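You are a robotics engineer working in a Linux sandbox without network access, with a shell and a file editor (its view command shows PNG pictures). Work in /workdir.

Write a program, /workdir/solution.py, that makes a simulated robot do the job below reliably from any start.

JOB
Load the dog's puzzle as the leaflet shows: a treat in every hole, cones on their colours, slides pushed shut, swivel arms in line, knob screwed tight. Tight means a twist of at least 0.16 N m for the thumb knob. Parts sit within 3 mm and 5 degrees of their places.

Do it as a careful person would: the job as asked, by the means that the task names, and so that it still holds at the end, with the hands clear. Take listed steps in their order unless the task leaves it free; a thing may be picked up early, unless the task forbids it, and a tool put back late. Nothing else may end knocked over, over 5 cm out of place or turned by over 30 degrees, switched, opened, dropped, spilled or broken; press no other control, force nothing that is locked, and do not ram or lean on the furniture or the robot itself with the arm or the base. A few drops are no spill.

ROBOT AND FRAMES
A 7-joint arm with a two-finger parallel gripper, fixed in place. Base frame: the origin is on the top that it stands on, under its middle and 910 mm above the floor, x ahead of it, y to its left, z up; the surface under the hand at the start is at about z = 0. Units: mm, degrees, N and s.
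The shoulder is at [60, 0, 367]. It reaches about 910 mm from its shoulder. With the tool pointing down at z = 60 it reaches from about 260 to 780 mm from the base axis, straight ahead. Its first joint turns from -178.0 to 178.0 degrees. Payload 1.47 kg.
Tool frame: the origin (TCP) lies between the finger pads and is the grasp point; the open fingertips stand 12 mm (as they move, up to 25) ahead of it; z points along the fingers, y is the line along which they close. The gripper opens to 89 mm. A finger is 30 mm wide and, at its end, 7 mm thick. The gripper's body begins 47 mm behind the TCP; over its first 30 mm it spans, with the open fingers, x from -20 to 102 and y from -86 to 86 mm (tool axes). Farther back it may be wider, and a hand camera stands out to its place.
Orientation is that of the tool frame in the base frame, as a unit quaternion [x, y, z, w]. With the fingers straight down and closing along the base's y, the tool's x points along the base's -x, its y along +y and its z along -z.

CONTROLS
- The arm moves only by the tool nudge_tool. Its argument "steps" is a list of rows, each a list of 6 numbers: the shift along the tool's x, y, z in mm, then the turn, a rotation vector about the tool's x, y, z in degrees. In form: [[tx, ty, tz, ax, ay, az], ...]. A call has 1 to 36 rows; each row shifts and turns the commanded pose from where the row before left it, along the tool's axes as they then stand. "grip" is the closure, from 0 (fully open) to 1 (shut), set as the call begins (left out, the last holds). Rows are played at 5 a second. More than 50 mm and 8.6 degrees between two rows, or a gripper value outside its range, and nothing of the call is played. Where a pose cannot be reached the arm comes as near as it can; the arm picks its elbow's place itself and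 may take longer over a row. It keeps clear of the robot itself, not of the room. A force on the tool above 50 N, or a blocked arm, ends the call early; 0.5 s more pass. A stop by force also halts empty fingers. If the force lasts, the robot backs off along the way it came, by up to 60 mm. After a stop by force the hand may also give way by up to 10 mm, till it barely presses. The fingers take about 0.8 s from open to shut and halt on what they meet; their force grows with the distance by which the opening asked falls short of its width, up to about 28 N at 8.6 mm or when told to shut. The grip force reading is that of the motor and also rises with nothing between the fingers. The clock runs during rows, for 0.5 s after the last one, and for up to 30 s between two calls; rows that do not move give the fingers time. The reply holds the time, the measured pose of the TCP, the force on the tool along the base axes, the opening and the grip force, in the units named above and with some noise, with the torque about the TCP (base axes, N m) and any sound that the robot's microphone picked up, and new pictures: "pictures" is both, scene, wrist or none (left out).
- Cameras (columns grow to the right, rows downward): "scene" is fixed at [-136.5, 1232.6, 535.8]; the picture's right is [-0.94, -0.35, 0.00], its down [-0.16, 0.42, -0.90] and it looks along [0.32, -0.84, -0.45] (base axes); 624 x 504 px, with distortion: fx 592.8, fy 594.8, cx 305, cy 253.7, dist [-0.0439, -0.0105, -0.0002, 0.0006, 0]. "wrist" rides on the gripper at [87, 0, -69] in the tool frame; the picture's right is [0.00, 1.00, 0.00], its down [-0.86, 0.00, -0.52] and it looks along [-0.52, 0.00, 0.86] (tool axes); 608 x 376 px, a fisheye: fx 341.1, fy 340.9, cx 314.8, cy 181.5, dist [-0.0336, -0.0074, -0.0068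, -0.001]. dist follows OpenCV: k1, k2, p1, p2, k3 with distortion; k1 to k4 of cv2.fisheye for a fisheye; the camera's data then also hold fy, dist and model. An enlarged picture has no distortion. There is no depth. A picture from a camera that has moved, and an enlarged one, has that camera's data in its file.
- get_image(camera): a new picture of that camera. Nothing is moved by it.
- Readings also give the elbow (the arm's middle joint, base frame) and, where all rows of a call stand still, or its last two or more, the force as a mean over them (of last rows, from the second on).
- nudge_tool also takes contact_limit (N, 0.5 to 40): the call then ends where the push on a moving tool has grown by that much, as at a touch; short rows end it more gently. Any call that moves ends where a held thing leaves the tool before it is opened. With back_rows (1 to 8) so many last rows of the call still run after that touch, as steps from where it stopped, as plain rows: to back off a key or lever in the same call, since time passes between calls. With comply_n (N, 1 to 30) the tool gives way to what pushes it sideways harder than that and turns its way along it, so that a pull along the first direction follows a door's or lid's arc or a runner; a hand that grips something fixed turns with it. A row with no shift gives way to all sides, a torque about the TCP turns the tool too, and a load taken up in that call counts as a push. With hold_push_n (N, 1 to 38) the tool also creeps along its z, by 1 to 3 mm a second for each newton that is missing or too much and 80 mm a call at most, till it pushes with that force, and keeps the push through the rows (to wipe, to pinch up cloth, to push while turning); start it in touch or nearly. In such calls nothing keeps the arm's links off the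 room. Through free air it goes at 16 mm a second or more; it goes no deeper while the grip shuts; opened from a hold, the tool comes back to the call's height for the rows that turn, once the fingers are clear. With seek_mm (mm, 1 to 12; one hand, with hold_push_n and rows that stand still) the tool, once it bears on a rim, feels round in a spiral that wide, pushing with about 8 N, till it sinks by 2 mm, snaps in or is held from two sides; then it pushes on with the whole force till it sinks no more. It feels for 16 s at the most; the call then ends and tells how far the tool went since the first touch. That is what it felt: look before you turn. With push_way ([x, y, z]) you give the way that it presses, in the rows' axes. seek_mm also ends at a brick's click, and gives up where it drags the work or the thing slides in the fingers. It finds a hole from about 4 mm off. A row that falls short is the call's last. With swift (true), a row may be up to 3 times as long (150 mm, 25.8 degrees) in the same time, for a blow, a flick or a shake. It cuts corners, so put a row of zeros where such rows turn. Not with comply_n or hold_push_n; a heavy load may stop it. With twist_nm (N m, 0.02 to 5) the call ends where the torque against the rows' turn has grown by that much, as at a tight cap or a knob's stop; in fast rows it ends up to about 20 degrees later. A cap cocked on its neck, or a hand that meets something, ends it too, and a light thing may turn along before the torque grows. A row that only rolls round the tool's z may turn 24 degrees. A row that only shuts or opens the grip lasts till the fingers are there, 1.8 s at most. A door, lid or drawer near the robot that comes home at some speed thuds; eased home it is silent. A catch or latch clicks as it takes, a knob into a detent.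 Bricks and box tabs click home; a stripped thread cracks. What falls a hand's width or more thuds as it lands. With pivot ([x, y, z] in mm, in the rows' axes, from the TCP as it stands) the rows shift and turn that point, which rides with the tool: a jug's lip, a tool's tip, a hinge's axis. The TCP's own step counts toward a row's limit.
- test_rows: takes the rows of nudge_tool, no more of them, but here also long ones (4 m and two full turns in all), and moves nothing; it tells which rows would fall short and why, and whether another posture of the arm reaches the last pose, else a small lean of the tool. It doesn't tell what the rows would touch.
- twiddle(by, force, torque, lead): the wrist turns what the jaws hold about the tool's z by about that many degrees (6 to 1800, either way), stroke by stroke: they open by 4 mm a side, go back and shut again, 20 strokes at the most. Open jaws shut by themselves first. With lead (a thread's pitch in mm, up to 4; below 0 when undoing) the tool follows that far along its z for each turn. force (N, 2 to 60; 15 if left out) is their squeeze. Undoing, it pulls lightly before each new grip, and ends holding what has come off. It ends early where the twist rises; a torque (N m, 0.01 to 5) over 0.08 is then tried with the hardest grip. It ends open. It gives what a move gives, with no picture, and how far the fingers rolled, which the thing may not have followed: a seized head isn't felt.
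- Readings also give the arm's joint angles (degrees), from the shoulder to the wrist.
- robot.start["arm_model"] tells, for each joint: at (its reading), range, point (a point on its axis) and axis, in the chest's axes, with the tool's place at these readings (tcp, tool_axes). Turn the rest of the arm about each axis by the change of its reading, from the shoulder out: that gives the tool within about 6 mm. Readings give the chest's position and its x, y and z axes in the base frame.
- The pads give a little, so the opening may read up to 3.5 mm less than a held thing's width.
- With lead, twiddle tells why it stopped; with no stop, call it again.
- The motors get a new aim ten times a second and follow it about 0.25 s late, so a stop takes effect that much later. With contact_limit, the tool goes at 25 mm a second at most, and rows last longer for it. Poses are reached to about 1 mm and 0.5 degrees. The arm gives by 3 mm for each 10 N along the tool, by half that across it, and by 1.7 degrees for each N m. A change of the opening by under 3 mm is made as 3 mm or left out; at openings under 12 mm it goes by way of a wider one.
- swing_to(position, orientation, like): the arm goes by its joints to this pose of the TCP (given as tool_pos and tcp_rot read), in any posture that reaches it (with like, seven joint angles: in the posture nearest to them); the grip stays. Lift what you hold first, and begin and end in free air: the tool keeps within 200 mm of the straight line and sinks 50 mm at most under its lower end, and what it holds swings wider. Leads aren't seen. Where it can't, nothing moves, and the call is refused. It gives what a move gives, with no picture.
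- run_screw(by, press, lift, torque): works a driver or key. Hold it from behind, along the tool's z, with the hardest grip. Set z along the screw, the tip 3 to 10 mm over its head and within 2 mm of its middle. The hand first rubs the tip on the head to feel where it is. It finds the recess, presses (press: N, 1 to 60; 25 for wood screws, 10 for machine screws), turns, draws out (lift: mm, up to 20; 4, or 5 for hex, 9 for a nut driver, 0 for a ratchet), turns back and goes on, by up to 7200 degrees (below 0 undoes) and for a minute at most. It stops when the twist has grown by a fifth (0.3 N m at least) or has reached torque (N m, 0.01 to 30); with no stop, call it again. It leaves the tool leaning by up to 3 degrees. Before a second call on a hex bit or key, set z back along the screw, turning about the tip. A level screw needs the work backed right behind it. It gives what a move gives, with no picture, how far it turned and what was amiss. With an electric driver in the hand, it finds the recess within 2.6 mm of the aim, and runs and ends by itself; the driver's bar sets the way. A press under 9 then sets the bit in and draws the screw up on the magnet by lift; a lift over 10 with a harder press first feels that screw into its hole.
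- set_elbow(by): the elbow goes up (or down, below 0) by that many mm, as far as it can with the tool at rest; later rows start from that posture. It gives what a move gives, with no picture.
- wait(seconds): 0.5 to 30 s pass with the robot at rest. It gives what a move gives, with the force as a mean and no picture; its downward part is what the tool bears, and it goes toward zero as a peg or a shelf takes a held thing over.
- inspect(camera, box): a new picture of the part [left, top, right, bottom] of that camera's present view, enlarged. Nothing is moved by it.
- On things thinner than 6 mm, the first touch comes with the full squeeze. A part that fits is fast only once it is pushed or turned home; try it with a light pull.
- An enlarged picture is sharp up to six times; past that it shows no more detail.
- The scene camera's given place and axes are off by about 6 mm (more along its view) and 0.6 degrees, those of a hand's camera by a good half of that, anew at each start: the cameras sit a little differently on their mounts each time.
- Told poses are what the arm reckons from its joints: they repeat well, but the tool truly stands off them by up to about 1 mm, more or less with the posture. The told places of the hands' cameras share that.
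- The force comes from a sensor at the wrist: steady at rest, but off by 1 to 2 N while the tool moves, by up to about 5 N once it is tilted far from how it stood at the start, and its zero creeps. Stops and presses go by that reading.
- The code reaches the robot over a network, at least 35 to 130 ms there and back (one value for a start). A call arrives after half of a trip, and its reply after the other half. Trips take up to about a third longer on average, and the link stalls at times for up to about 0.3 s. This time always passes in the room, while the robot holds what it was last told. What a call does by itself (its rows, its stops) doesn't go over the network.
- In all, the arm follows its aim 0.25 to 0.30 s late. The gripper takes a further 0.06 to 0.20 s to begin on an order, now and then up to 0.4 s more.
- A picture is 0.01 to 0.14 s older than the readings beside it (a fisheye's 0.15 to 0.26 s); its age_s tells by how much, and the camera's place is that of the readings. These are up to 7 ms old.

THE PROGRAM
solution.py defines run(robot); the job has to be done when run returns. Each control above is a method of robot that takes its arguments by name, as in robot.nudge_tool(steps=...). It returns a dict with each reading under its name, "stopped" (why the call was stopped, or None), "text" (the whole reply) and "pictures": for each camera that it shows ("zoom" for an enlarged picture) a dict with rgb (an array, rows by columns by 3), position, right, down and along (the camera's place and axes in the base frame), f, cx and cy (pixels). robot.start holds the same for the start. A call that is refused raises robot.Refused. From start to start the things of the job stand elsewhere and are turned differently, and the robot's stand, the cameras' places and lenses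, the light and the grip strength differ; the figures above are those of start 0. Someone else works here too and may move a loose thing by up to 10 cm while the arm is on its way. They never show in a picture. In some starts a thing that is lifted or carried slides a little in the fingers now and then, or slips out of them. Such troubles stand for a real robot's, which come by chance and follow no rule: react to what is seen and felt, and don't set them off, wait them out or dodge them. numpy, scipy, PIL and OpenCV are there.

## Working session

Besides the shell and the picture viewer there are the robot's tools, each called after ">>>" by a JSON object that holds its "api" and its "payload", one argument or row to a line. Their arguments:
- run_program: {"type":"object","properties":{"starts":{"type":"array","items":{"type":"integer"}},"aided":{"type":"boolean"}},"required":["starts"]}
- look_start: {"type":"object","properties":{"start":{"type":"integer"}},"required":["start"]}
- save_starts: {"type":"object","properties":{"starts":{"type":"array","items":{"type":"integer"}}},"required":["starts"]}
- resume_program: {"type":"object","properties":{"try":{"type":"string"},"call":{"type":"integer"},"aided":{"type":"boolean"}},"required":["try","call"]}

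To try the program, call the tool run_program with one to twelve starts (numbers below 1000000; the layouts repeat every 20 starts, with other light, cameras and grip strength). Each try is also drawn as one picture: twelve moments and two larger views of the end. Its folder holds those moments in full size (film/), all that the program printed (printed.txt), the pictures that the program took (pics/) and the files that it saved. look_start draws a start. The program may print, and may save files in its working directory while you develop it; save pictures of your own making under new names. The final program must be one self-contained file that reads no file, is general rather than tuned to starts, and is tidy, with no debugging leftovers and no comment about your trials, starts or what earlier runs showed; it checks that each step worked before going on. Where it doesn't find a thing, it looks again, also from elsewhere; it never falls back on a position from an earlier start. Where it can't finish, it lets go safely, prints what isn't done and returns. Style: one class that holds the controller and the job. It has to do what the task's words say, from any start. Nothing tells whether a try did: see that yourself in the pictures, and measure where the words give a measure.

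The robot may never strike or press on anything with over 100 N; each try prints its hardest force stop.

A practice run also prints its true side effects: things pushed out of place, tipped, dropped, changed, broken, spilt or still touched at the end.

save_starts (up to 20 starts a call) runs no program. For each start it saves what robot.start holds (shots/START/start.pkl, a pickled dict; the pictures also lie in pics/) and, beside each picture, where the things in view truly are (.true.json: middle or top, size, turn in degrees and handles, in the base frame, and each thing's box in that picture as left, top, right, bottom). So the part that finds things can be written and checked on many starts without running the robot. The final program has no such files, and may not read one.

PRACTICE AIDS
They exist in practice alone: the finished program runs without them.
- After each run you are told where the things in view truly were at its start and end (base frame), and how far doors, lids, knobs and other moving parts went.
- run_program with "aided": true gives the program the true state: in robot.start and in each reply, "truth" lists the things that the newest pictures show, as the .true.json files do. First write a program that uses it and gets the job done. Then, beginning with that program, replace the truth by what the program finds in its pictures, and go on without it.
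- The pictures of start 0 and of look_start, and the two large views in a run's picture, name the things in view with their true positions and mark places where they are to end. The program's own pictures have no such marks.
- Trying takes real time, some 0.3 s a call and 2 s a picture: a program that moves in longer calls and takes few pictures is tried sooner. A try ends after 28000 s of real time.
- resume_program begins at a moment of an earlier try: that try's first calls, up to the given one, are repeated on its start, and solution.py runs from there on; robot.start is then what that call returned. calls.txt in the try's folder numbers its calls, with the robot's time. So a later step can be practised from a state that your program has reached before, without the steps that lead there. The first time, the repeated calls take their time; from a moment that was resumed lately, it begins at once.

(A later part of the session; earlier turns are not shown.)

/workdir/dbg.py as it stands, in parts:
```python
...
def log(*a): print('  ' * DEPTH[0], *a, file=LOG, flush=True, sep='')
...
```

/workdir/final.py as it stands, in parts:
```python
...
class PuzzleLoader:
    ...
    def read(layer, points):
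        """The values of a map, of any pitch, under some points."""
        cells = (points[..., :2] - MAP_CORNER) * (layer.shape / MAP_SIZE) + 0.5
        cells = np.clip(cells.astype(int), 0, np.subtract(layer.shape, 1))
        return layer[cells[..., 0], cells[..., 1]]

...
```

>>> {"api": "run_program", "payload": {
  "starts": [132,133,134,135,136,137,138,139]
}}

```text
start 132: the program ran to its end; ended at 1643 s after 1021 calls; force stops 0; side effects: none; picture: runs/053_start132/film.png
truly, at the start (base frame, mm): dog puzzle base middle [312.0, -42.0, 52.0], turned -140.0 degrees; dog treat middle [266.0, 225.0, 8.0], turned -120.0 degrees; dog treat middle [807.0, 96.0, 8.0], turned -108.0 degrees; dog treat middle [565.0, 397.0, 8.0], turned -63.0 degrees; dog treat middle [616.0, 377.0, 18.0], turned 10.0 degrees; dog treat middle [515.0, -58.0, 8.0], turned 36.0 degrees; dog treat middle [522.0, 263.0, 18.0], turned -42.0 degrees; dog treat middle [441.0, 182.0, 8.0], turned -96.0 degrees; dog treat middle [518.0, 55.0, 8.0], turned -147.0 degrees; dog treat middle [572.0, -16.0, 8.0], turned -122.0 degrees; dog treat middle [547.0, 93.0, 8.0], turned 148.0 degrees; red cone middle [677.0, 190.0, 35.0], turned 2.0 degrees; yellow cone middle [492.0, 365.0, 25.0], turned -12.0 degrees; green cone middle [699.0, 343.0, 30.0], turned -58.0 degrees; blue cone middle [620.0, -72.0, 25.0], turned 29.0 degrees; slide cover middle [-42.0, -322.0, 14.0], turned 158.0 degrees
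truly, at the end (base frame, mm): dog puzzle base middle [312.0, -42.0, 52.0], turned -140.0 degrees; red cone middle [400.0, 25.0, 49.0], turned -36.0 degrees; yellow cone middle [442.0, -25.0, 49.0], turned -9.0 degrees; green cone middle [273.0, -168.0, 49.0], turned 12.0 degrees; blue cone middle [232.0, -117.0, 49.0], turned -92.0 degrees; slide cover middle [332.0, 60.0, 40.0], turned 40.0 degrees; slide cover middle [207.0, -44.0, 40.0], turned 40.0 degrees; swivel arm middle [338.0, -73.0, 69.0], turned -140.0 degrees; swivel arm middle [337.0, -73.0, 46.0], turned -140.0 degrees; swivel cover middle [338.0, -73.0, 86.0], turned -140.0 degrees; thumb knob middle [338.0, -73.0, 104.0], turned -161.0 degrees; dog puzzle leaflet middle [709.0, -207.0, 133.0], turned -134.0 degrees
A part has slipped from the fingers (yellow).
The puzzle is loaded.
1643.0 s 1021 calls 179 cpu {'straight': 160, 'glide': 112, 'swing': 395}

start 133: the program ran to its end; ended at 1597 s after 948 calls; force stops 0; side effects: none; picture: runs/053_start133/film.png
truly, at the start (base frame, mm): dog puzzle base middle [275.0, 102.0, 52.0], turned -87.0 degrees; dog treat middle [32.0, 267.0, 8.0], turned -144.0 degrees; dog treat middle [389.0, 310.0, 8.0], turned 40.0 degrees; dog treat middle [465.0, 253.0, 8.0], turned -175.0 degrees; dog treat middle [368.0, 359.0, 8.0], turned 58.0 degrees; dog treat middle [465.0, 311.0, 8.0], turned -78.0 degrees; dog treat middle [77.0, 625.0, 8.0], turned -86.0 degrees; dog treat middle [288.0, 341.0, 8.0], turned -35.0 degrees; dog treat middle [313.0, 289.0, 8.0], turned -78.0 degrees; dog treat middle [195.0, 354.0, 8.0], turned 40.0 degrees; dog treat middle [113.0, 396.0, 8.0], turned -45.0 degrees; red cone middle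 [442.0, 144.0, 25.0], turned -177.0 degrees; yellow cone middle [413.0, 479.0, 35.0], turned 26.0 degrees; green cone middle [560.0, 524.0, 25.0], turned 142.0 degrees; blue cone middle [243.0, 466.0, 35.0], turned 105.0 degrees; slide cover middle [485.0, -225.0, 14.0], turned 8.0 degrees
truly, at the end (base frame, mm): dog puzzle base middle [275.0, 102.0, 52.0], turned -87.0 degrees; red cone middle [275.0, 212.0, 49.0], turned -171.0 degrees; yellow cone middle [340.0, 215.0, 49.0], turned 27.0 degrees; green cone middle [350.0, -5.0, 49.0], turned 54.0 degrees; blue cone middle [284.0, -8.0, 49.0], turned 77.0 degrees; slide cover middle [204.0, 180.0, 40.0], turned -87.0 degrees; slide cover middle [212.0, 18.0, 40.0], turned 93.0 degrees; swivel arm middle [315.0, 103.0, 46.0], turned -88.0 degrees; swivel arm middle [315.0, 104.0, 69.0], turned -88.0 degrees; swivel cover middle [315.0, 104.0, 86.0], turned -88.0 degrees; thumb knob middle [315.0, 104.0, 104.0], turned 143.0 degrees; dog puzzle leaflet middle [612.0, 245.0, 133.0], turned -86.0 degrees
The puzzle is loaded.
1597.2 s 948 calls 161 cpu {'straight': 165, 'glide': 182, 'swing': 314}

start 134: the program ran to its end; ended at 2496 s after 1572 calls; force stops 0; side effects: dp treat4 broken; picture: runs/053_start134/film.png
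truly, at the start (base frame, mm): dog puzzle base middle [292.0, 180.0, 52.0], turned -88.0 degrees; dog treat middle [276.0, 609.0, 18.0], turned 129.0 degrees; dog treat middle [280.0, 502.0, 18.0], turned 177.0 degrees; dog treat middle [425.0, 377.0, 8.0], turned -104.0 degrees; dog treat middle [86.0, 564.0, 8.0], turned 150.0 degrees; dog treat middle [387.0, 709.0, 18.0], turned 49.0 degrees; dog treat middle [317.0, 658.0, 18.0], turned 115.0 degrees; dog treat middle [175.0, 384.0, 8.0], turned -139.0 degrees; dog treat middle [511.0, 605.0, 8.0], turned -29.0 degrees; dog treat middle [458.0, 464.0, 8.0], turned -48.0 degrees; dog treat middle [228.0, 665.0, 18.0], turned 76.0 degrees; red cone middle [347.0, 404.0, 25.0], turned 11.0 degrees; yellow cone middle [269.0, 421.0, 25.0], turned 115.0 degrees; green cone middle [-28.0, 390.0, 25.0], turned 136.0 degrees; blue cone middle [458.0, 303.0, 25.0], turned -96.0 degrees; slide cover middle [200.0, -214.0, 24.0], turned -79.0 degrees
truly, at the end (base frame, mm): dog puzzle base middle [292.0, 180.0, 52.0], turned -88.0 degrees; dog treat middle [330.0, 146.0, 69.0], turned 104.0 degrees; dog treat middle [331.0, 220.0, 69.0], turned -93.0 degrees; red cone middle [293.0, 290.0, 49.0], turned 15.0 degrees; yellow cone middle [358.0, 293.0, 49.0], turned 120.0 degrees; green cone middle [366.0, 73.0, 49.0], turned -177.0 degrees; blue cone middle [300.0, 70.0, 49.0], turned 144.0 degrees; slide cover middle [223.0, 259.0, 40.0], turned -88.0 degrees; slide cover middle [228.0, 97.0, 40.0], turned -88.0 degrees; swivel arm middle [331.0, 181.0, 69.0], turned -88.0 degrees; swivel arm middle [332.0, 182.0, 46.0], turned -88.0 degrees; swivel cover middle [430.0, -127.0, 13.0], turned -38.0 degrees; thumb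 knob middle [501.0, 71.0, 12.0], turned 70.0 degrees; dog puzzle leaflet middle [640.0, 329.0, 133.0], turned -83.0 degrees; biscuit barrel lid middle [640.0, -100.0, 189.0], turned -120.0 degrees
A part has slipped from the fingers (treat).
A part has slipped from the fingers (treat).
Not done: right treat in the upper arm, lid, knob
2495.4 s 1571 calls 338 cpu {'straight': 411, 'glide': 347, 'swing': 714}

start 135: the program ran to its end; ended at 1568 s after 986 calls; force stops 0; side effects: none; picture: runs/053_start135/film.png
truly, at the start (base frame, mm): dog puzzle base middle [264.0, -8.0, 52.0], turned -90.0 degrees; dog treat middle [274.0, 418.0, 18.0], turned -107.0 degrees; dog treat middle [228.0, 562.0, 8.0], turned -89.0 degrees; dog treat middle [332.0, 230.0, 8.0], turned 71.0 degrees; dog treat middle [79.0, 348.0, 8.0], turned 13.0 degrees; dog treat middle [62.0, 449.0, 8.0], turned 150.0 degrees; dog treat middle [330.0, 335.0, 18.0], turned -133.0 degrees; dog treat middle [204.0, 195.0, 8.0], turned -163.0 degrees; dog treat middle [363.0, 182.0, 8.0], turned 161.0 degrees; dog treat middle [448.0, 294.0, 12.0], turned -150.0 degrees; dog treat middle [82.0, 283.0, 8.0], turned -169.0 degrees; red cone middle [78.0, 558.0, 25.0], turned -139.0 degrees; yellow cone middle [445.0, 184.0, 25.0], turned -82.0 degrees; green cone middle [167.0, 461.0, 35.0], turned 68.0 degrees; blue cone middle [457.0, 422.0, 30.0], turned 108.0 degrees; slide cover middle [267.0, -447.0, 19.0], turned -58.0 degrees
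truly, at the end (base frame, mm): dog puzzle base middle [263.0, -8.0, 52.0], turned -90.0 degrees; red cone middle [268.0, 102.0, 49.0], turned -138.0 degrees; yellow cone middle [332.0, 102.0, 49.0], turned -82.0 degrees; green cone middle [332.0, -118.0, 49.0], turned 23.0 degrees; blue cone middle [268.0, -117.0, 49.0], turned -162.0 degrees; slide cover middle [197.0, 73.0, 40.0], turned -90.0 degrees; slide cover middle [198.0, -89.0, 40.0], turned 90.0 degrees; swivel arm middle [303.0, -9.0, 69.0], turned -90.0 degrees; swivel arm middle [303.0, -8.0, 46.0], turned -90.0 degrees; swivel cover middle [303.0, -8.0, 86.0], turned 90.0 degrees; thumb knob middle [303.0, -8.0, 104.0], turned 19.0 degrees; biscuit barrel lid middle [640.0, -300.0, 189.0], turned -120.0 degrees; dog puzzle leaflet middle [640.0, 123.0, 133.0], turned -84.0 degrees
The puzzle is loaded.
1567.4 s 986 calls 158 cpu {'straight': 141, 'glide': 149, 'swing': 337}

start 136: the program ran to its end; ended at 1583 s after 968 calls; force stops 0; side effects: none; picture: runs/053_start136/film.png
truly, at the start (base frame, mm): dog puzzle base middle [256.0, 133.0, 52.0], turned -93.0 degrees; dog treat middle [402.0, 579.0, 18.0], turned -131.0 degrees; dog treat middle [323.0, 618.0, 18.0], turned -162.0 degrees; dog treat middle [272.0, 594.0, 18.0], turned -59.0 degrees; dog treat middle [538.0, 492.0, 8.0], turned 84.0 degrees; dog treat middle [84.0, 416.0, 8.0], turned 46.0 degrees; dog treat middle [65.0, 478.0, 8.0], turned 100.0 degrees; dog treat middle [282.0, 340.0, 8.0], turned -141.0 degrees; dog treat middle [475.0, 285.0, 8.0], turned 124.0 degrees; dog treat middle [231.0, 464.0, 18.0], turned -72.0 degrees; red cone middle [172.0, 621.0, 35.0], turned -55.0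 degrees; yellow cone middle [415.0, 298.0, 25.0], turned -57.0 degrees; green cone middle [72.0, 303.0, 25.0], turned 16.0 degrees; blue cone middle [164.0, 356.0, 25.0], turned 31.0 degrees; slide cover middle [280.0, -182.0, 24.0], turned -134.0 degrees; slide cover middle [223.0, -307.0, 14.0], turned -174.0 degrees
truly, at the end (base frame, mm): dog puzzle base middle [256.0, 132.0, 52.0], turned -94.0 degrees; red cone middle [268.0, 242.0, 49.0], turned -110.0 degrees; yellow cone middle [332.0, 237.0, 49.0], turned -62.0 degrees; green cone middle [319.0, 19.0, 49.0], turned -47.0 degrees; blue cone middle [254.0, 22.0, 49.0], turned -4.0 degrees; slide cover middle [194.0, 217.0, 40.0], turned -94.0 degrees; slide cover middle [185.0, 56.0, 40.0], turned -94.0 degrees; swivel arm middle [296.0, 129.0, 69.0], turned -94.0 degrees; swivel arm middle [295.0, 130.0, 46.0], turned 86.0 degrees; swivel cover middle [296.0, 130.0, 86.0], turned 87.0 degrees; thumb knob middle [296.0, 130.0, 104.0], turned 138.0 degrees; dog puzzle leaflet middle [646.0, 250.0, 133.0], turned -93.0 degrees
The puzzle is loaded.
1583.0 s 968 calls 153 cpu {'straight': 157, 'glide': 157, 'swing': 333}

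start 137: the program ran to its end; ended at 1664 s after 995 calls; force stops 0; side effects: none; picture: runs/053_start137/film.png
truly, at the start (base frame, mm): dog puzzle base middle [261.0, 110.0, 52.0], turned -77.0 degrees; dog treat middle [261.0, 319.0, 8.0], turned -37.0 degrees; dog treat middle [189.0, 590.0, 18.0], turned -92.0 degrees; dog treat middle [208.0, 334.0, 8.0], turned 94.0 degrees; dog treat middle [239.0, 721.0, 8.0], turned 158.0 degrees; dog treat middle [-12.0, 459.0, 8.0], turned 45.0 degrees; dog treat middle [361.0, 314.0, 8.0], turned -164.0 degrees; dog treat middle [152.0, 393.0, 11.0], turned 84.0 degrees; dog treat middle [31.0, 293.0, 8.0], turned 4.0 degrees; dog treat middle [540.0, 546.0, 8.0], turned -115.0 degrees; dog treat middle [171.0, 688.0, 8.0], turned 1.0 degrees; red cone middle [442.0, 437.0, 35.0], turned -169.0 degrees; yellow cone middle [317.0, 411.0, 35.0], turned -108.0 degrees; green cone middle [451.0, 154.0, 25.0], turned 131.0 degrees; blue cone middle [404.0, 591.0, 35.0], turned 60.0 degrees; slide cover middle [231.0, -366.0, 14.0], turned -123.0 degrees
truly, at the end (base frame, mm): dog puzzle base middle [261.0, 110.0, 52.0], turned -77.0 degrees; red cone middle [241.0, 217.0, 49.0], turned -173.0 degrees; yellow cone middle [305.0, 233.0, 49.0], turned -113.0 degrees; green cone middle [354.0, 18.0, 49.0], turned 11.0 degrees; blue cone middle [290.0, 4.0, 49.0], turned 55.0 degrees; slide cover middle [214.0, 16.0, 40.0], turned 103.0 degrees; slide cover middle [179.0, 174.0, 40.0], turned -77.0 degrees; swivel arm middle [300.0, 118.0, 46.0], turned -77.0 degrees; swivel arm middle [300.0, 118.0, 69.0], turned 103.0 degrees; swivel cover middle [299.0, 119.0, 86.0], turned -77.0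 degrees; thumb knob middle [300.0, 119.0, 104.0], turned -92.0 degrees; dog puzzle leaflet middle [616.0, 238.0, 133.0], turned -95.0 degrees
The puzzle is loaded.
1663.6 s 995 calls 162 cpu {'straight': 225, 'glide': 179, 'swing': 333}

start 138: the program ran to its end; ended at 1549 s after 971 calls; force stops 0; side effects: none; picture: runs/053_start138/film.png
truly, at the start (base frame, mm): dog puzzle base middle [245.0, 19.0, 52.0], turned -92.0 degrees; dog treat middle [218.0, 220.0, 8.0], turned -159.0 degrees; dog treat middle [58.0, 460.0, 8.0], turned -126.0 degrees; dog treat middle [487.0, 17.0, 8.0], turned -77.0 degrees; dog treat middle [107.0, 248.0, 8.0], turned 38.0 degrees; dog treat middle [491.0, 265.0, 8.0], turned -76.0 degrees; dog treat middle [300.0, 318.0, 18.0], turned 178.0 degrees; dog treat middle [286.0, 415.0, 18.0], turned 144.0 degrees; dog treat middle [386.0, 346.0, 18.0], turned 146.0 degrees; dog treat middle [32.0, 228.0, 8.0], turned 157.0 degrees; dog treat middle [70.0, 370.0, 8.0], turned 151.0 degrees; red cone middle [120.0, 349.0, 21.0], turned -74.0 degrees; yellow cone middle [129.0, 564.0, 25.0], turned 101.0 degrees; green cone middle [387.0, 467.0, 35.0], turned 51.0 degrees; blue cone middle [306.0, 240.0, 25.0], turned -130.0 degrees; slide cover middle [357.0, -451.0, 14.0], turned -76.0 degrees
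truly, at the end (base frame, mm): dog puzzle base middle [245.0, 19.0, 52.0], turned -92.0 degrees; red cone middle [254.0, 130.0, 49.0], turned -3.0 degrees; yellow cone middle [319.0, 126.0, 49.0], turned 100.0 degrees; green cone middle [311.0, -94.0, 49.0], turned 49.0 degrees; blue cone middle [247.0, -91.0, 49.0], turned -91.0 degrees; slide cover middle [182.0, 102.0, 40.0], turned 88.0 degrees; slide cover middle [175.0, -60.0, 40.0], turned 88.0 degrees; swivel arm middle [285.0, 17.0, 46.0], turned -92.0 degrees; swivel arm middle [285.0, 18.0, 69.0], turned -92.0 degrees; swivel cover middle [285.0, 17.0, 86.0], turned 88.0 degrees; thumb knob middle [285.0, 18.0, 104.0], turned -26.0 degrees; dog puzzle leaflet middle [644.0, 138.0, 133.0], turned -84.0 degrees; biscuit barrel lid middle [640.0, -300.0, 189.0], turned -120.0 degrees
The puzzle is loaded.
1549.2 s 970 calls 159 cpu {'straight': 128, 'glide': 211, 'swing': 300}

start 139: the program ran to its end; ended at 1917 s after 1139 calls; force stops 0; side effects: none; picture: runs/053_start139/film.png
truly, at the start (base frame, mm): dog puzzle base middle [252.0, 91.0, 52.0], turned -85.0 degrees; dog treat middle [-10.0, 488.0, 8.0], turned 168.0 degrees; dog treat middle [335.0, 589.0, 18.0], turned 98.0 degrees; dog treat middle [392.0, 355.0, 8.0], turned 133.0 degrees; dog treat middle [24.0, 293.0, 8.0], turned 150.0 degrees; dog treat middle [298.0, 409.0, 18.0], turned -60.0 degrees; dog treat middle [376.0, 574.0, 18.0], turned -85.0 degrees; dog treat middle [410.0, 296.0, 8.0], turned -59.0 degrees; dog treat middle [444.0, 380.0, 12.0], turned 26.0 degrees; dog treat middle [440.0, 209.0, 8.0], turned -166.0 degrees; dog treat middle [40.0, 525.0, 8.0], turned 116.0 degrees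; red cone middle [164.0, 331.0, 25.0], turned 33.0 degrees; yellow cone middle [493.0, 483.0, 25.0], turned 106.0 degrees; green cone middle [199.0, 433.0, 35.0], turned -13.0 degrees; blue cone middle [265.0, 596.0, 35.0], turned 101.0 degrees; slide cover middle [481.0, -316.0, 14.0], turned -160.0 degrees
truly, at the end (base frame, mm): dog puzzle base middle [255.0, 68.0, 52.0], turned -80.0 degrees; dog treat middle [-10.0, 488.0, 8.0], turned 168.0 degrees; dog treat middle [211.0, -26.0, 32.0], turned 84.0 degrees; dog treat middle [343.0, -27.0, 27.0], turned 138.0 degrees; dog treat middle [278.0, -38.0, 27.0], turned -112.0 degrees; dog treat middle [307.0, 190.0, 27.0], turned -56.0 degrees; dog treat middle [443.0, 380.0, 12.0], turned 27.0 degrees; dog treat middle [243.0, 181.0, 27.0], turned -162.0 degrees; dog treat middle [40.0, 525.0, 8.0], turned 116.0 degrees; red cone middle [164.0, 331.0, 25.0], turned 33.0 degrees; yellow cone middle [493.0, 483.0, 25.0], turned 106.0 degrees; green cone middle [199.0, 433.0, 35.0], turned -13.0 degrees; blue cone middle [265.0, 596.0, 35.0], turned 101.0 degrees; slide cover middle [199.0, 9.0, 40.0], turned -79.0 degrees; slide cover middle [177.0, 137.0, 40.0], turned 100.0 degrees; swivel arm middle [157.0, -165.0, 22.0], turned -87.0 degrees
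Not done: treat under the right slide, right slide, blue cone, green cone, yellow cone, red cone, lower swivel arm, left treat in the lower arm, right treat in the lower arm, upper swivel arm, left treat in the upper arm, right treat in the upper arm, lid, knob
1916.7 s 1139 calls 345 cpu {'straight': 368, 'glide': 152, 'swing': 704}
```

```bash
cd /workdir; awk '/>fill right treat in the upper/{f=1} f' runs/053_start134/log.txt | grep "^>fill\|>pick\|<pick\|\. #.*g=0.[78]\|stopped\|<check {kind=treat\|<check -> {kind=treat\|>coax\|>drag\|<study\|look_round ->\|set_aside ->" | sed 's/; the commanded.*//; s/merit=2.00//g' | cut -c1-170 | head -60
```

```text
>fill right treat in the upper arm @1523.7 #1048
  <check -> {kind=treat pose=<[333.9 144.4  61.8] y-87.8 t0.1>  misfit=inf} (4.9)
  <study -> {kind=treat pose=<[385.8 706.9  10.6] y7.8 t9.4> } (5.3)
  >pick {kind=treat pose=<[385.8 706.9  10.6] y7.8 t9.4> } {cost=50.11 hold=<[ 4.6  0.  33.8] y0.0 t30.0> direct=True} @1566.0 #1077
  <pick -> False (0.5)
  <check -> {kind=treat pose=<[333.  145.5  62.6] y-87.8 t0.0>  misfit=inf} (4.9)
  <study -> {kind=treat pose=<[389.9 706.7  11.7] y-176.2 t9.5> } (3.4)
  >pick {kind=treat pose=<[389.9 706.7  11.7] y-176.2 t9.5> } {cost=38.23 hold=<[ 0.6  0.  33.6] y0.0 t20.0> direct=True} @1633.8 #1116
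  <pick -> False (0.4)
  <check -> {kind=treat pose=<[332.9 145.1  62.3] y-87.8 t0.1>  misfit=inf} (5.0)
  <study -> {kind=treat pose=<[386.  706.9  10.5] y9.1 t9.5> } (5.3)
  >pick {kind=treat pose=<[386.  706.9  10.5] y9.1 t9.5> } {cost=50.11 hold=<[ 4.6  0.  33.8] y0.0 t30.0> direct=True} @1700.0 #1156
  <pick -> False (0.5)
  <check -> {kind=treat pose=<[332.8 145.4  62.4] y-87.8 t0.1>  misfit=inf} (4.7)
  <study -> {kind=treat pose=<[386.1 707.   10.2] y8.1 t9.3> } (5.2)
  >pick {kind=treat pose=<[386.1 707.   10.2] y8.1 t9.3> } {cost=51.09 hold=<[ 4.6  0.  33.8] y0.0 t30.0> direct=True} @1785.5 #1197
  <pick -> False (0.5)
  <check -> {kind=treat pose=<[332.8 145.   62.1] y-87.8 t0.1>  misfit=inf} (4.7)
  <study -> {kind=treat pose=<[385.7 706.7  10.9] y9.9 t9.6> } (5.1)
  >pick {kind=treat pose=<[385.7 706.7  10.9] y9.9 t9.6> } {cost=49.70 hold=<[ 4.6  0.  33.8] y0.0 t30.0> direct=True} @1873.4 #1240
  <pick -> False (0.4)
  <check -> {kind=treat pose=<[333.  145.2  62.2] y-87.8 t0.1>  misfit=inf} (4.7)
  <study -> {kind=treat pose=<[385.8 707.2  10.4] y8.8 t9.5> } (5.0)
  >pick {kind=treat pose=<[385.8 707.2  10.4] y8.8 t9.5> } {cost=50.42 hold=<[ 4.6  0.  33.8] y0.0 t30.0> direct=True} @1960.4 #1281
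  <pick -> False (0.4)
  <check -> {kind=treat pose=<[332.7 145.2  62.5] y-87.8 t0.1>  misfit=inf} (4.7)
  <study -> {kind=treat pose=<[385.9 707.1  11. ] y6.7 t9.5> } (5.0)
  >pick {kind=treat pose=<[385.9 707.1  11. ] y6.7 t9.5> } {cost=50.60 hold=<[ 4.6  0.  33.8] y0.0 t30.0> direct=True} @2040.0 #1325
  <pick -> False (0.4)
  <check -> {kind=treat pose=<[332.9 145.4  62.4] y-87.8 t0.1>  misfit=inf} (4.7)
  <study -> {kind=treat pose=<[385.7 706.8  11. ] y8.8 t9.5> } (5.3)
  >pick {kind=treat pose=<[385.7 706.8  11. ] y8.8 t9.5> } {cost=49.61 hold=<[ 4.6  0.  33.8] y0.0 t30.0> direct=True} @2117.8 #1367
  <pick -> False (0.4)
  <check -> {kind=treat pose=<[332.9 145.2  62.1] y-87.8 t0.1>  misfit=inf} (4.5)
  <study -> {kind=treat pose=<[384.2 707.4  10.4] y-1.6 t16.9> } (3.1)
  >pick {kind=treat pose=<[384.2 707.4  10.4] y-1.6 t16.9> } {cost=74.93 hold=<[ 8.2  0.  33.3] y0.0 t40.0> direct=True} @2193.8 #1403
  <pick -> False (0.5)
  <check -> {kind=treat pose=<[332.7 145.3  62.3] y-87.8 t0.1>  misfit=inf} (4.5)
  <study -> {kind=treat pose=<[387.3 707.9  10.3] y2.9 t7.7> } (2.8)
  >pick {kind=treat pose=<[387.3 707.9  10.3] y2.9 t7.7> } {cost=45.14 hold=<[ 3.6  0.  31.6] y0.0 t20.0> direct=True} @2275.7 #1441
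    . #1453 nudge_tool g=0.78 [388.5, 705.9, 40.7] F[-0.9, -0.8, -1.2] w21.2 1.8N   
  <pick -> True (0.6)
  <check -> {kind=treat pose=<[334.  144.2  62.1] y-87.9 t0.0>  misfit=inf} (4.8)
  <look_round -> True (6.1)
  <study -> {kind=treat pose=<[385.2 707.7   9.1] y7.0 t8.8> } (3.0)
  >pick {kind=treat pose=<[385.2 707.7   9.1] y7.0 t8.8> } {cost=55.00 hold=<[ 4.6  0.  33.8] y0.0 t30.0> direct=True} @2417.9 #1530
    . #1542 nudge_tool g=0.78 [388.6, 706.4, 43.1] F[-0.7, -0.7, -1.9] w20.8 2.6N   
  <pick -> True (0.5)
```

```bash
cd /workdir && awk '/>fill treat under the right slide/{f=1} f' runs/053_start139/log.txt | grep -v "best_put\|see_base  ->\|see_held  ->\|make_room\|  measure" | sed 's/; the commanded.*//; s/merit=2.00//g' | cut -c1-170 | head -75
```

```text
>fill treat under the right slide @416.9 #289
  >study {kind=treat pose=<[374.1 574.8   8.9] y2.5 t1.6> merit=1.96} @416.9 #289
  <study -> {kind=treat pose=<[375.  573.5  10.6] y-2.4 t0.0> } (5.0)
  plan {kind=treat pose=<[375.  573.5  10.6] y-2.4 t0.0> } treat under the right slide 0 -> {cost=50.27 hold=<[ 4.6  0.  31.8] y0.0 t30.0> direct=True} (3.0)
  >pick {kind=treat pose=<[375.  573.5  10.6] y-2.4 t0.0> } {cost=50.27 hold=<[ 4.6  0.  31.8] y0.0 t30.0> direct=True} @433.6 #299
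    . #300 nudge_tool g=0.66 [411.4, 576.1, 161.5] F[-0.5, 0.3, -0.2] w29.2 0.0N   
    fit pick [v79] 0.99 d[ 0.6  1.1 -0.1  0.  -0.   0. ]
    lower <[371.6 572.5  42.3] y-152.4 t30.0> -> True (0.0)
    . #311 nudge_tool g=0.78 [371.5, 572.9, 41.3] F[0.8, 0.7, -0.7] w20.8 10.4N   
    . #313 nudge_tool g=0.66 [371.5, 572.9, 41.2] F[0.8, 1.0, -0.8] w30.4 0.2N   
    . #315 nudge_tool g=0.79 [371.5, 572.9, 41.2] F[0.9, 0.9, -0.8] w20.4 4.3N   
  <pick -> True (0.5)
  >place treat under the right slide @482.2 #318
    >line_up treat under the right slide <[192.1   5.4  25.2] y5.1 t0.0> @482.2 #318
      fit see_base [v80] 0.93 d[-0.3  0.1  0.3 -0.  -0.  -0. ]
      fit see_base [v81] 0.96 d[ 0.1  0.1  0.1  0.  -0.   0. ]
      fit see_held [v82] 0.68 d[-3.1 -0.2  0.5 -0.   0.3  0. ]
      fit see_held [v82] 0.29 d[ 1.6  0.5  0.6 -0.7  7.4  0. ]
      fit see_held [v82] 0.63 d[ 0.4  0.3  1.5 -0.4  3.8 -0. ]
      fit see_held [v82] 0.74 d[ -2.6  -0.1   0.6   1.1 -11.   -0. ]
      fit see_held [v82] 0.55 d[-2.7 -0.1  0.1  0.7 -7.1  0. ]
      fit see_held [v82] 0.43 d[ 2.  -0.4 -1.1 -0.1  2.7 -0.1]
      fit see_held [v82] 0.56 d[ 4.   0.4 -0.1  0.3 -3.  -0. ]
      fit see_held [v82] 0.27 d[ 0.1  0.4  0.1 -1.   9.6  0. ]
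      fit see_held [v82] 0.68 d[-2.8 -0.2  0.6  0.   0.3 -0. ]
      fit see_held [v82] 0.29 d[ 1.5 -0.6  0.6 -1.4  7.6  0. ]
      fit see_held [v82] 0.51 d[ 0.8  0.5  1.6 -0.   3.8 -0.1]
      fit see_held [v82] 0.75 d[ -2.7   0.    0.5   1.4 -10.9   0.2]
      fit see_held [v82] 0.57 d[-2.7 -0.1  0.1  0.5 -7.   0.1]
      fit see_held [v82] 0.49 d[ 1.6 -0.3 -1.   0.3  3.4 -0.3]
      fit see_held [v82] 0.55 d[ 4.1  0.5 -0.1  0.9 -2.9 -0. ]
      fit see_held [v82] 0.28 d[-0.1  0.8  1.  -1.5 12.4  0. ]
    <line_up -> <[191.9   5.6  27.9] y5.1 t0.0> (0.6)
    lower <[201.7   5.9  60. ] y5.0 t29.1> 0 -> True (0.0)
    . #332 nudge_tool g=0.67 [201.6, 6.1, 60.5] F[-0.9, -0.2, -0.3] w28.8 0.1N   
  <place -> None (0.6)
  >check treat under the right slide @505.5 #334
    fit see_base [v83] 0.92 d[-0.   0.1 -0.1 -0.  -0.  -0. ]
    fit see_seat [v84] 0.76 n107 first 0.47 
    fit see_base [v85] 0.95 d[ 0.9 -0.2 -0.1 -0.  -0.  -0. ]
    fit see_seat [v86] 0.59 n107 first 0.37 
    fit see_base [v87] 0.95 d[-0.4  0.6 -0.2 -0.   0.  -0. ]
    fit see_seat [v88] 0.56 n107 first 0.34 
  <check -> {kind=treat pose=<[191.9   5.6   8.5] y-84.9 t0.0>  misfit=inf} (4.9)
  >look_round 0 @518.7 #346
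    . #347 nudge_tool g=0.00 [204.2, -69.8, 145.0] F[0.2, 1.4, -1.2] w88.4 0.0N   
    leg curved tight False/12 cost 165 2s -> True <[-90.5 413.6 420. ] y110.0 t12.0>
    leg curved tight False/12 cost 718 3s -> True <[-79.8 521.7 420. ] y105.0 t40.0>
  <look_round -> True (13.1)
  >study {kind=treat pose=<[333.9 590.7   9.9] y0.7 t0.2> merit=1.96} @568.3 #386
  <study -> {kind=treat pose=<[334.  589.5  10.5] y9.0 t0.0> } (4.7)
  plan {kind=treat pose=<[334.  589.5  10.5] y9.0 t0.0> } treat under the right slide 1 -> {cost=50.30 hold=<[ 4.6  0.  31.8] y0.0 t30.0> direct=True} (3.0)
  >pick {kind=treat pose=<[334.  589.5  10.5] y9.0 t0.0> } {cost=50.30 hold=<[ 4.6  0.  31.8] y0.0 t30.0> direct=True} @603.4 #399
    . #400 nudge_tool g=0.66 [393.4, 542.2, 221.3] F[0.3, 0.1, -0.4] w30.0 0.1N   
    fit pick [v105] 1.00 d[-0.   0.3  0.   0.   0.  -0. ]
    lower <[336.8 586.3  42.4] y-51.1 t30.0> -> True (0.0)
    . #409 nudge_tool g=0.78 [337.0, 586.3, 42.4] F[-0.3, 0.4, -0.5] w21.6 3.2N   
  <pick -> True (0.3)
  >place treat under the right slide @629.1 #412
    >line_up treat under the right slide <[192.4   6.2  25.3] y5.0 t0.0> @629.1 #412
      fit see_base [v106] 0.96 d[-0.8 -0.4  0.3 -0.  -0.   0. ]
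      fit see_base [v107] 0.98 d[ 0.  -0.1 -0.   0.  -0.  -0. ]
      fit see_held [v108] 0.79 d[-0.5  0.1 -0.5 -0.   0.2 -0. ]
      fit see_held [v108] 0.30 d[ 0.7  0.2 -0.8  0.2 -2.9  0. ]
      fit see_held [v108] 0.69 d[ 0.6 -0.2 -0.1 -0.3  3.6 -0. ]
      fit see_held [v108] 0.79 d[  1.    0.3  -0.2   0.9 -11.4   0. ]
      fit see_held [v108] 0.63 d[-1.2  0.1 -1.1  0.5 -6.6 -0. ]
      fit see_held [v108] 0.31 d[-0.3  0.4  1.5  0.1 -1.8  0. ]
      fit see_held [v108] 0.51 d[-0.3 -0.4 -0.7 -0.5  5.1 -0. ]
      fit see_held [v108] 0.34 d[ 0.3  0.4  2.5 -0.5  4.9  0. ]
      fit see_held [v108] 0.79 d[-0.5  0.1 -0.5  0.   0.2 -0.2]
      fit see_held [v108] 0.36 d[ 0.6  0.3  0.  -2.7  1.   0.1]
      fit see_held [v108] 0.67 d[ 1.5 -0.5  0.2 -2.   3.6 -0.2]
      fit see_held [v108] 0.79 d[  1.    0.3  -0.2   0.9 -11.4   0.1]
      fit see_held [v108] 0.47 d[ -0.4   0.6  -0.3   2.  -10.2   0.5]
```

```bash
cd /workdir && grep -n "385\.\|386\.\|387\." runs/053_start134/log.txt | grep ">pick\|<study" | head -3 | cut -c1-150; awk '/>fill right treat in the upper/{f=1} f' runs/053_start134/log.txt | grep -m1 -A9 ">pick" | cut -c1-190 | sed 's/; the commanded.*//'; echo; grep -n "^>fill\|g=0.[78].* \([7-9]\|[12][0-9]\)\.[0-9]N\|left the tool\|<pick -> False" runs/053_start134/log.txt | cut -c1-130 | sed -n 1,40p | grep -v ">fill.*\(cone\|slide\|swivel\) @"; n=$(awk '/>fill right treat in the upper/{f=1} f' runs/053_start134/log.txt | grep -m1 "  measure" | grep -o "v[0-9]*" | tr -d v | tr '\n' ' '); echo $n; python show.py 053_start134 $(for i in $n; do echo $i:l; done); cp pics/a.png pics/b.png; python show.py 053_start139 79:l 82:h 84:s5 86:s5 88:s5 108:h; python - <<'E'
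import cv2,numpy as np
a,b=cv2.imread('/workdir/pics/a.png'),cv2.imread('/workdir/pics/b.png')
a=cv2.resize(a,(1050,700));b=cv2.resize(b,(700,350))
cv2.imwrite('/workdir/pics/a.png',np.vstack([a,np.hstack([b,np.zeros((350,350,3),np.uint8)])]))
E
```

```text
869:  <study -> {kind=treat pose=<[385.8 706.9  10.6] y7.8 t9.4> merit=2.00} (5.3)
871:  >pick {kind=treat pose=<[385.8 706.9  10.6] y7.8 t9.4> merit=2.00} {cost=50.11 hold=<[ 4.6  0.  33.8] y0.0 t30.0> direct=True} @1566.0 #1077
932:  <study -> {kind=treat pose=<[386.  706.9  10.5] y9.1 t9.5> merit=2.00} (5.3)
  >pick {kind=treat pose=<[385.8 706.9  10.6] y7.8 t9.4> merit=2.00} {cost=50.11 hold=<[ 4.6  0.  33.8] y0.0 t30.0> direct=True} @1566.0 #1077
    . #1078 nudge_tool g=0.66 [252.3, 706.4, 188.2] F[-1.0, -0.7, -1.6] w29.2 0.2N   
    fit pick [v292] 0.47 d[-0.3  0.5 -0.   0.  -0.  -0. ]
  <pick -> False (0.5)
  >check right treat in the upper arm @1589.8 #1087
    fit see_base [v293] 0.89 d[ 1.  -0.1 -0.5 -0.  -0.  -0.1]
    see_base  -> True (0.1)
    fit see_seat [v294] 0.55 n107 first 0.25 
    fit see_base [v295] 0.95 d[-0.1  0.2  0.1  0.  -0.   0.1]
    see_base  -> True (0.1)

19:    . #82 nudge_tool g=0.78 [452.3, 462.0, 30.3] F[-0.2, -0.3, -0.4] w20.8 10.1N   
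217:    . #328 nudge_tool g=0.86 [200.0, -214.6, 47.4] F[0.4, -0.8, 0.4] w16.0 17.9N   
262:    . #382 nudge_tool g=0.86 [295.9, -242.6, 47.0] F[0.2, -0.7, -0.2] w16.0 18.6N   
441:>fill lower swivel arm @863.4 #586
472:>fill left treat in the lower arm @909.0 #622
488:      . #647 swing_to g=-1.00 [270.1, 313.6, 153.2] F[5.3, -4.8, -1.0] w19.5 0.0N the held thing left the tool; the commanded 
563:>fill right treat in the lower arm @1114.1 #754
607:>fill upper swivel arm @1178.0 #804
648:>fill left treat in the upper arm @1234.8 #847
670:    . #886 nudge_tool g=0.78 [387.5, 702.1, 41.6] F[-0.1, -0.8, -0.1] w20.4 0.1N stopped in row 1: the held thing left the too
676:  <pick -> False (0.5)
707:  <pick -> False (0.3)
739:    . #969 nudge_tool g=0.78 [215.7, 364.8, 33.3] F[0.2, -1.0, -0.5] w20.4 1.1N stopped in row 1: the held thing left the tool
813:    . #1022 nudge_tool g=0.78 [85.4, 402.2, 31.3] F[-0.3, -0.5, -0.5] w19.9 20.7N   
852:>fill right treat in the upper arm @1523.7 #1048
874:  <pick -> False (0.5)
905:  <pick -> False (0.4)
937:  <pick -> False (0.5)
969:  <pick -> False (0.5)
1001:  <pick -> False (0.4)
1033:  <pick -> False (0.4)
1065:  <pick -> False (0.4)
1097:  <pick -> False (0.4)
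1128:  <pick -> False (0.5)
287 289
82 0.68 [-2.96 -0.08  1.09  0.   -0.34 -0.  ]
108 0.79 [-0.21 -0.15  0.7  -0.01 -0.17  0.02]
```

View /workdir/pics/a.png

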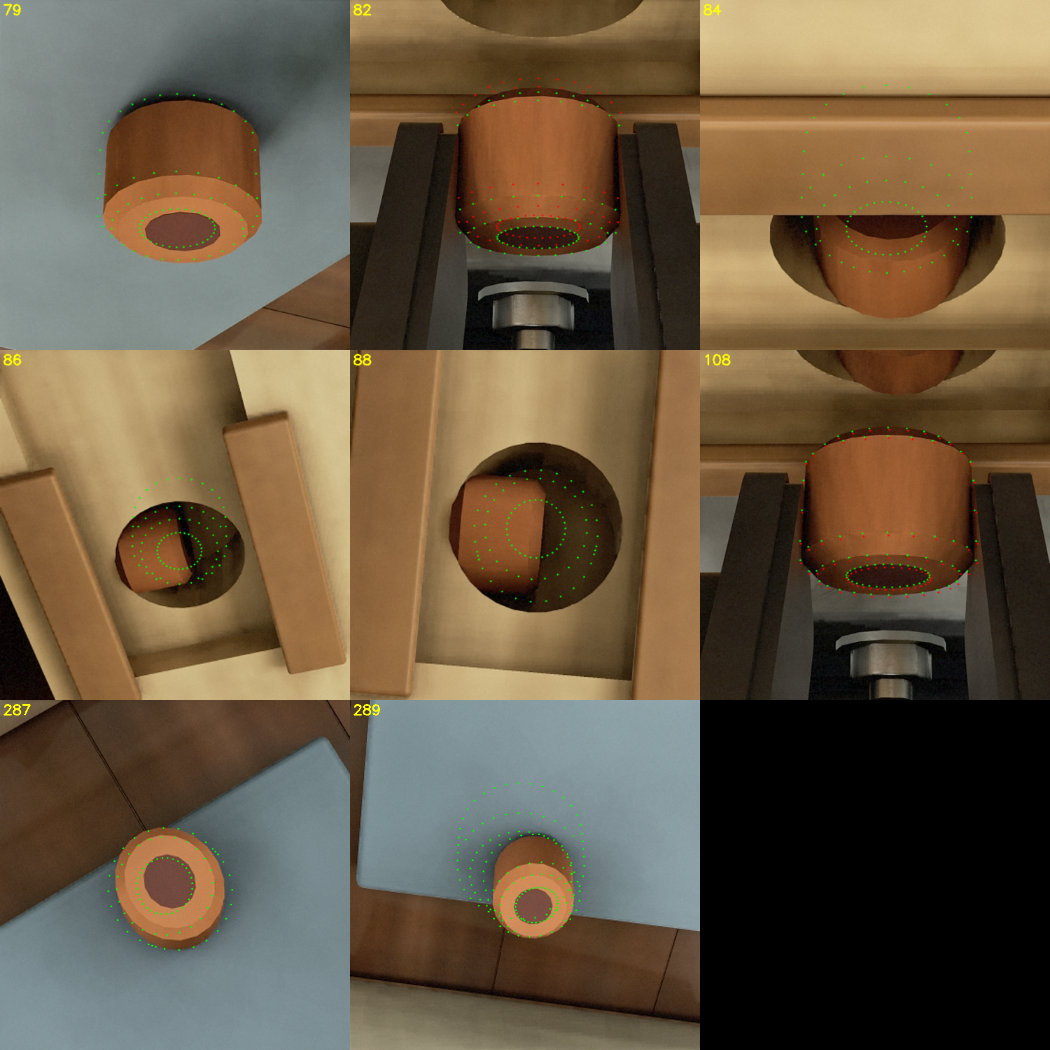

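```bash
cd /workdir && sed -n '666,676p' runs/053_start134/log.txt | cut -c1-150 | sed 's/; the commanded.*//'; echo ...; sed -n '735,745p;808,820p' runs/053_start134/log.txt | grep "\. #\|pick" | cut -c1-130; python - <<'E'
import re,glob,collections
rows=[]
for d in sorted(glob.glob('runs/04[0127]_*')+glob.glob('runs/05[23]_*')):
    L=open(d+'/log.txt').read().split('\n')
    for i,l in enumerate(L):
        m=re.search(r'>pick \{kind=treat pose=<.*? t([\d.]+)> .*hold=<\[(.*?)\] y\S+ t([\d.]+)>',l)
        if not m: continue
        g=[]
        for k in L[i+1:i+16]:
            if '<pick' in k: break
            q=re.search(r'g=0\.(7[5-9]|8\d).* w([\d.]+) ([\d.]+)N',k)
            if q: g.append((float(q[2]),float(q[3])))
        if g: rows.append((float(m[1]),float(m[3]),g))
print(len(rows))
by=collections.defaultdict(list)
for t,p,g in rows: by['lying' if t>10 else f'pitch{min(p,40):.0f}'].append(g)
for k,v in sorted(by.items()): print(k,len(v),'>=5.5N',sum(g[0][1]>=5.5 for g in v),'>=8N',sum(g[0][1]>=8 for g in v),'regrip',sum(len(g)>1 for g in v))
print([g for _,_,g in rows if len(g)>1])
E
```

```text
  >pick {kind=treat pose=<[388.3 707.1   9.4] y-0.7 t0.0> merit=2.00} {cost=36.53 hold=<[ 6.1  0.  31.6] y0.0 t20.0> direct=True} @1270.5 #872
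    . #873 nudge_tool g=0.66 [252.3, 706.9, 186.1] F[-1.3, -0.7, -1.8] w30.4 0.0N   
    fit pick [v226] 0.92 d[-0.7  1.2  0.3  0.  -0.   0. ]
    lower <[387.5 702.1  41.3] y-90.7 t20.0> -> True (0.0)
    . #886 nudge_tool g=0.78 [387.5, 702.1, 41.6] F[-0.1, -0.8, -0.1] w20.4 0.1N stopped in row 1: the held thing left the tool
    . #888 nudge_tool g=0.66 [387.5, 702.2, 41.6] F[-0.1, -0.3, -0.9] w30.0 0.1N   
    . #890 nudge_tool g=0.79 [387.5, 702.1, 41.6] F[-0.1, -0.1, -0.8] w27.9 0.1N   
    . #892 nudge_tool g=0.66 [387.5, 702.2, 41.5] F[0.1, -0.2, -0.9] w30.0 0.1N   
    . #894 nudge_tool g=0.79 [387.5, 702.2, 41.5] F[0.0, -0.3, -0.8] w19.1 0.8N   
    . #896 nudge_tool g=0.66 [387.5, 702.2, 41.5] F[-0.1, -0.2, -0.8] w30.4 0.0N   
  <pick -> False (0.5)
...
  >pick {kind=treat pose=<[200.9 372.8  11.9] y147.5 t90.1> merit=2.00} {cost=207.84 hold=<[21.8  0.  16.6] y0.0 t120.0> direct=Fa
    . #959 nudge_tool g=0.66 [226.8, 402.5, 155.7] F[-0.3, -0.8, -0.6] w30.4 0.1N   
    fit pick [v256] 0.96 d[ 0.2  1.2 -0.1 -0.  -0.   0. ]
    . #969 nudge_tool g=0.78 [215.7, 364.8, 33.3] F[0.2, -1.0, -0.5] w20.4 1.1N stopped in row 1: the held thing left the tool; th
  <pick -> True (0.2)
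  >pick {kind=treat pose=<[ 85.  402.1   0.2] y145.7 t0.0> merit=2.00} {cost=21.14 hold=<[ 0.   0.  31.1] y0.0 t0.0> direct=True} 
    . #1013 nudge_tool g=0.66 [97.1, 437.4, 156.4] F[-0.1, -0.5, -0.8] w29.2 0.1N   
    fit pick [v274] 0.85 d[ 0.1 -0.1 -0.1 -0.  -0.   0. ]
    . #1022 nudge_tool g=0.78 [85.4, 402.2, 31.3] F[-0.3, -0.5, -0.5] w19.9 20.7N   
    . #1024 nudge_tool g=0.66 [85.4, 402.2, 31.2] F[-0.4, -0.5, -0.6] w29.6 0.1N   
    . #1026 nudge_tool g=0.79 [85.3, 402.3, 31.8] F[-0.3, 0.0, 0.7] w20.4 3.7N   
  <pick -> True (0.2)
394
lying 14 >=5.5N 4 >=8N 3 regrip 2
pitch0 203 >=5.5N 15 >=8N 4 regrip 10
pitch10 103 >=5.5N 13 >=8N 8 regrip 3
pitch20 59 >=5.5N 7 >=8N 5 regrip 4
pitch30 15 >=5.5N 2 >=8N 1 regrip 1
[[(20.4, 10.0), (19.9, 4.8)], [(19.9, 15.6), (19.9, 4.0)], [(22.8, 0.0), (18.5, 22.6)], [(20.5, 8.8), (20.0, 3.9)], [(18.4, 24.6), (19.2, 2.2)], [(19.6, 25.5), (20.0, 4.2)], [(20.0, 2.1), (19.6, 4.3)], [(19.6, 1.2), (18.8, 10.1), (19.2, 3.7)], [(20.4, 2.0), (20.0, 3.9)], [(20.4, 1.1), (20.0, 4.3)], [(20.4, 0.4), (19.6, 3.4)], [(20.0, 0.3), (19.6, 3.5)], [(20.4, 0.5), (20.0, 4.0)], [(20.0, 9.5), (19.2, 2.8)], [(20.0, 0.1), (19.2, 2.7)], [(20.5, 0.8), (20.0, 4.3)], [(20.4, 0.1), (27.9, 0.1), (19.1, 0.8)], [(19.9, 20.7), (20.4, 3.7)], [(20.3, 9.9), (20.3, 3.8)], [(20.8, 10.4), (20.4, 4.3)]]
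```

```bash
cd /workdir && cat > solution.py <<'E'
import numpy as np
def run(robot):
    def to(w, row=(0,) * 6):
        s = robot.nudge_tool(steps=[list(map(float, row))], grip=1 - w / 88.7)
        return s
    f = lambda s: f"{s['gripper_width']}:{s['grasp_force']:.1f}" + ('!' if s['stopped'] else '')
    for w in (21.3, 20.9, 20.5, 19.9):
        out = []
        for i in range(7):
            to(30)
            if i: robot.nudge_tool(steps=[[0, (-1) ** i * 1.0, 0, 0, 0, 0]])
            t = robot.wait(seconds=0.5)['t']
            a = to(w); r = [f(a)]
            for k in range(2): r.append(f(robot.wait(seconds=0.5)).split(':')[1])
            out.append('/'.join(r) + f"@{a['t'] - t:.1f}")
        print(w, ' '.join(out))
    to(30)
E
```

```text
(no output)
```

>>> {"api": "resume_program", "payload": {
  "try": "053_start134",
  "call": 885
}}

```text
start 134: the program ran to its end; ended at 1478 s after 165 calls; force stops 0; side effects: none; picture: runs/054_start134/film.png
truly, at the start (base frame, mm): dog puzzle base middle [292.0, 180.0, 52.0], turned -88.0 degrees; dog treat middle [276.0, 609.0, 18.0], turned 129.0 degrees; dog treat middle [280.0, 502.0, 18.0], turned 177.0 degrees; dog treat middle [425.0, 377.0, 8.0], turned -104.0 degrees; dog treat middle [86.0, 564.0, 8.0], turned 150.0 degrees; dog treat middle [387.0, 709.0, 18.0], turned 49.0 degrees; dog treat middle [317.0, 658.0, 18.0], turned 115.0 degrees; dog treat middle [175.0, 384.0, 8.0], turned -139.0 degrees; dog treat middle [511.0, 605.0, 8.0], turned -29.0 degrees; dog treat middle [458.0, 464.0, 8.0], turned -48.0 degrees; dog treat middle [228.0, 665.0, 18.0], turned 76.0 degrees; red cone middle [347.0, 404.0, 25.0], turned 11.0 degrees; yellow cone middle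 [269.0, 421.0, 25.0], turned 115.0 degrees; green cone middle [-28.0, 390.0, 25.0], turned 136.0 degrees; blue cone middle [458.0, 303.0, 25.0], turned -96.0 degrees; slide cover middle [200.0, -214.0, 24.0], turned -79.0 degrees
truly, at the end (base frame, mm): dog puzzle base middle [292.0, 180.0, 52.0], turned -88.0 degrees; dog treat middle [388.0, 709.0, 18.0], turned 45.0 degrees; dog treat middle [207.0, 370.0, 11.0], turned -122.0 degrees; red cone middle [293.0, 290.0, 49.0], turned 15.0 degrees; yellow cone middle [358.0, 293.0, 49.0], turned 120.0 degrees; green cone middle [366.0, 73.0, 49.0], turned -177.0 degrees; blue cone middle [300.0, 70.0, 49.0], turned 144.0 degrees; slide cover middle [223.0, 259.0, 40.0], turned -88.0 degrees; slide cover middle [228.0, 97.0, 40.0], turned -88.0 degrees; swivel arm middle [331.0, 181.0, 69.0], turned -88.0 degrees; swivel arm middle [332.0, 182.0, 46.0], turned -88.0 degrees; swivel cover middle [430.0, -127.0, 13.0], turned -38.0 degrees; thumb knob middle [501.0, 71.0, 12.0], turned 70.0 degrees; dog treat board middle [293.0, 610.0, 5.0], turned -89.0 degrees; bread bin middle [460.0, 890.0, 93.0], turned 90.0 degrees; bread bin lid middle [460.0, 890.0, 209.0], turned 90.0 degrees
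21.3 21.6:0.2/0.6/1.0@1.0 21.6:0.1/0.1/0.0@1.1 21.6:0.1/0.1/0.0@1.1 21.6:0.0/0.1/0.0@1.3 21.6:0.1/0.1/0.1@1.0 21.6:0.0/0.0/0.0@1.3 21.6:0.0/0.0/0.0@1.0
20.9 21.2:1.1/0.6/0.4@1.3 21.2:0.6/0.7/1.0@1.2 21.2:0.1/0.5/0.8@1.2 21.2:0.0/0.0/0.0@1.1 21.2:0.1/0.0/0.1@1.3 21.2:0.1/0.0/0.0@1.0 21.2:0.1/0.0/0.1@1.2
20.5 20.8:1.4/1.1/1.8@1.0 21.2:1.2/0.4/1.0@1.0 20.8:1.6/1.8/1.5@1.1 21.2:1.0/1.2/1.2@1.3 20.8:1.8/2.2/1.9@1.0 21.2:0.9/0.8/1.6@1.5 20.8:1.7/2.4/2.1@1.9
19.9 20.8:2.6/2.9/2.4@1.1 20.8:2.8/2.6/2.3@1.2 20.8:2.5/2.6/2.3@1.0 20.8:2.6/2.7/2.9@1.3 20.8:2.7/2.7/2.5@1.0 20.8:2.8/2.3/2.6@1.3 20.8:2.7/2.3/2.3@1.1
```

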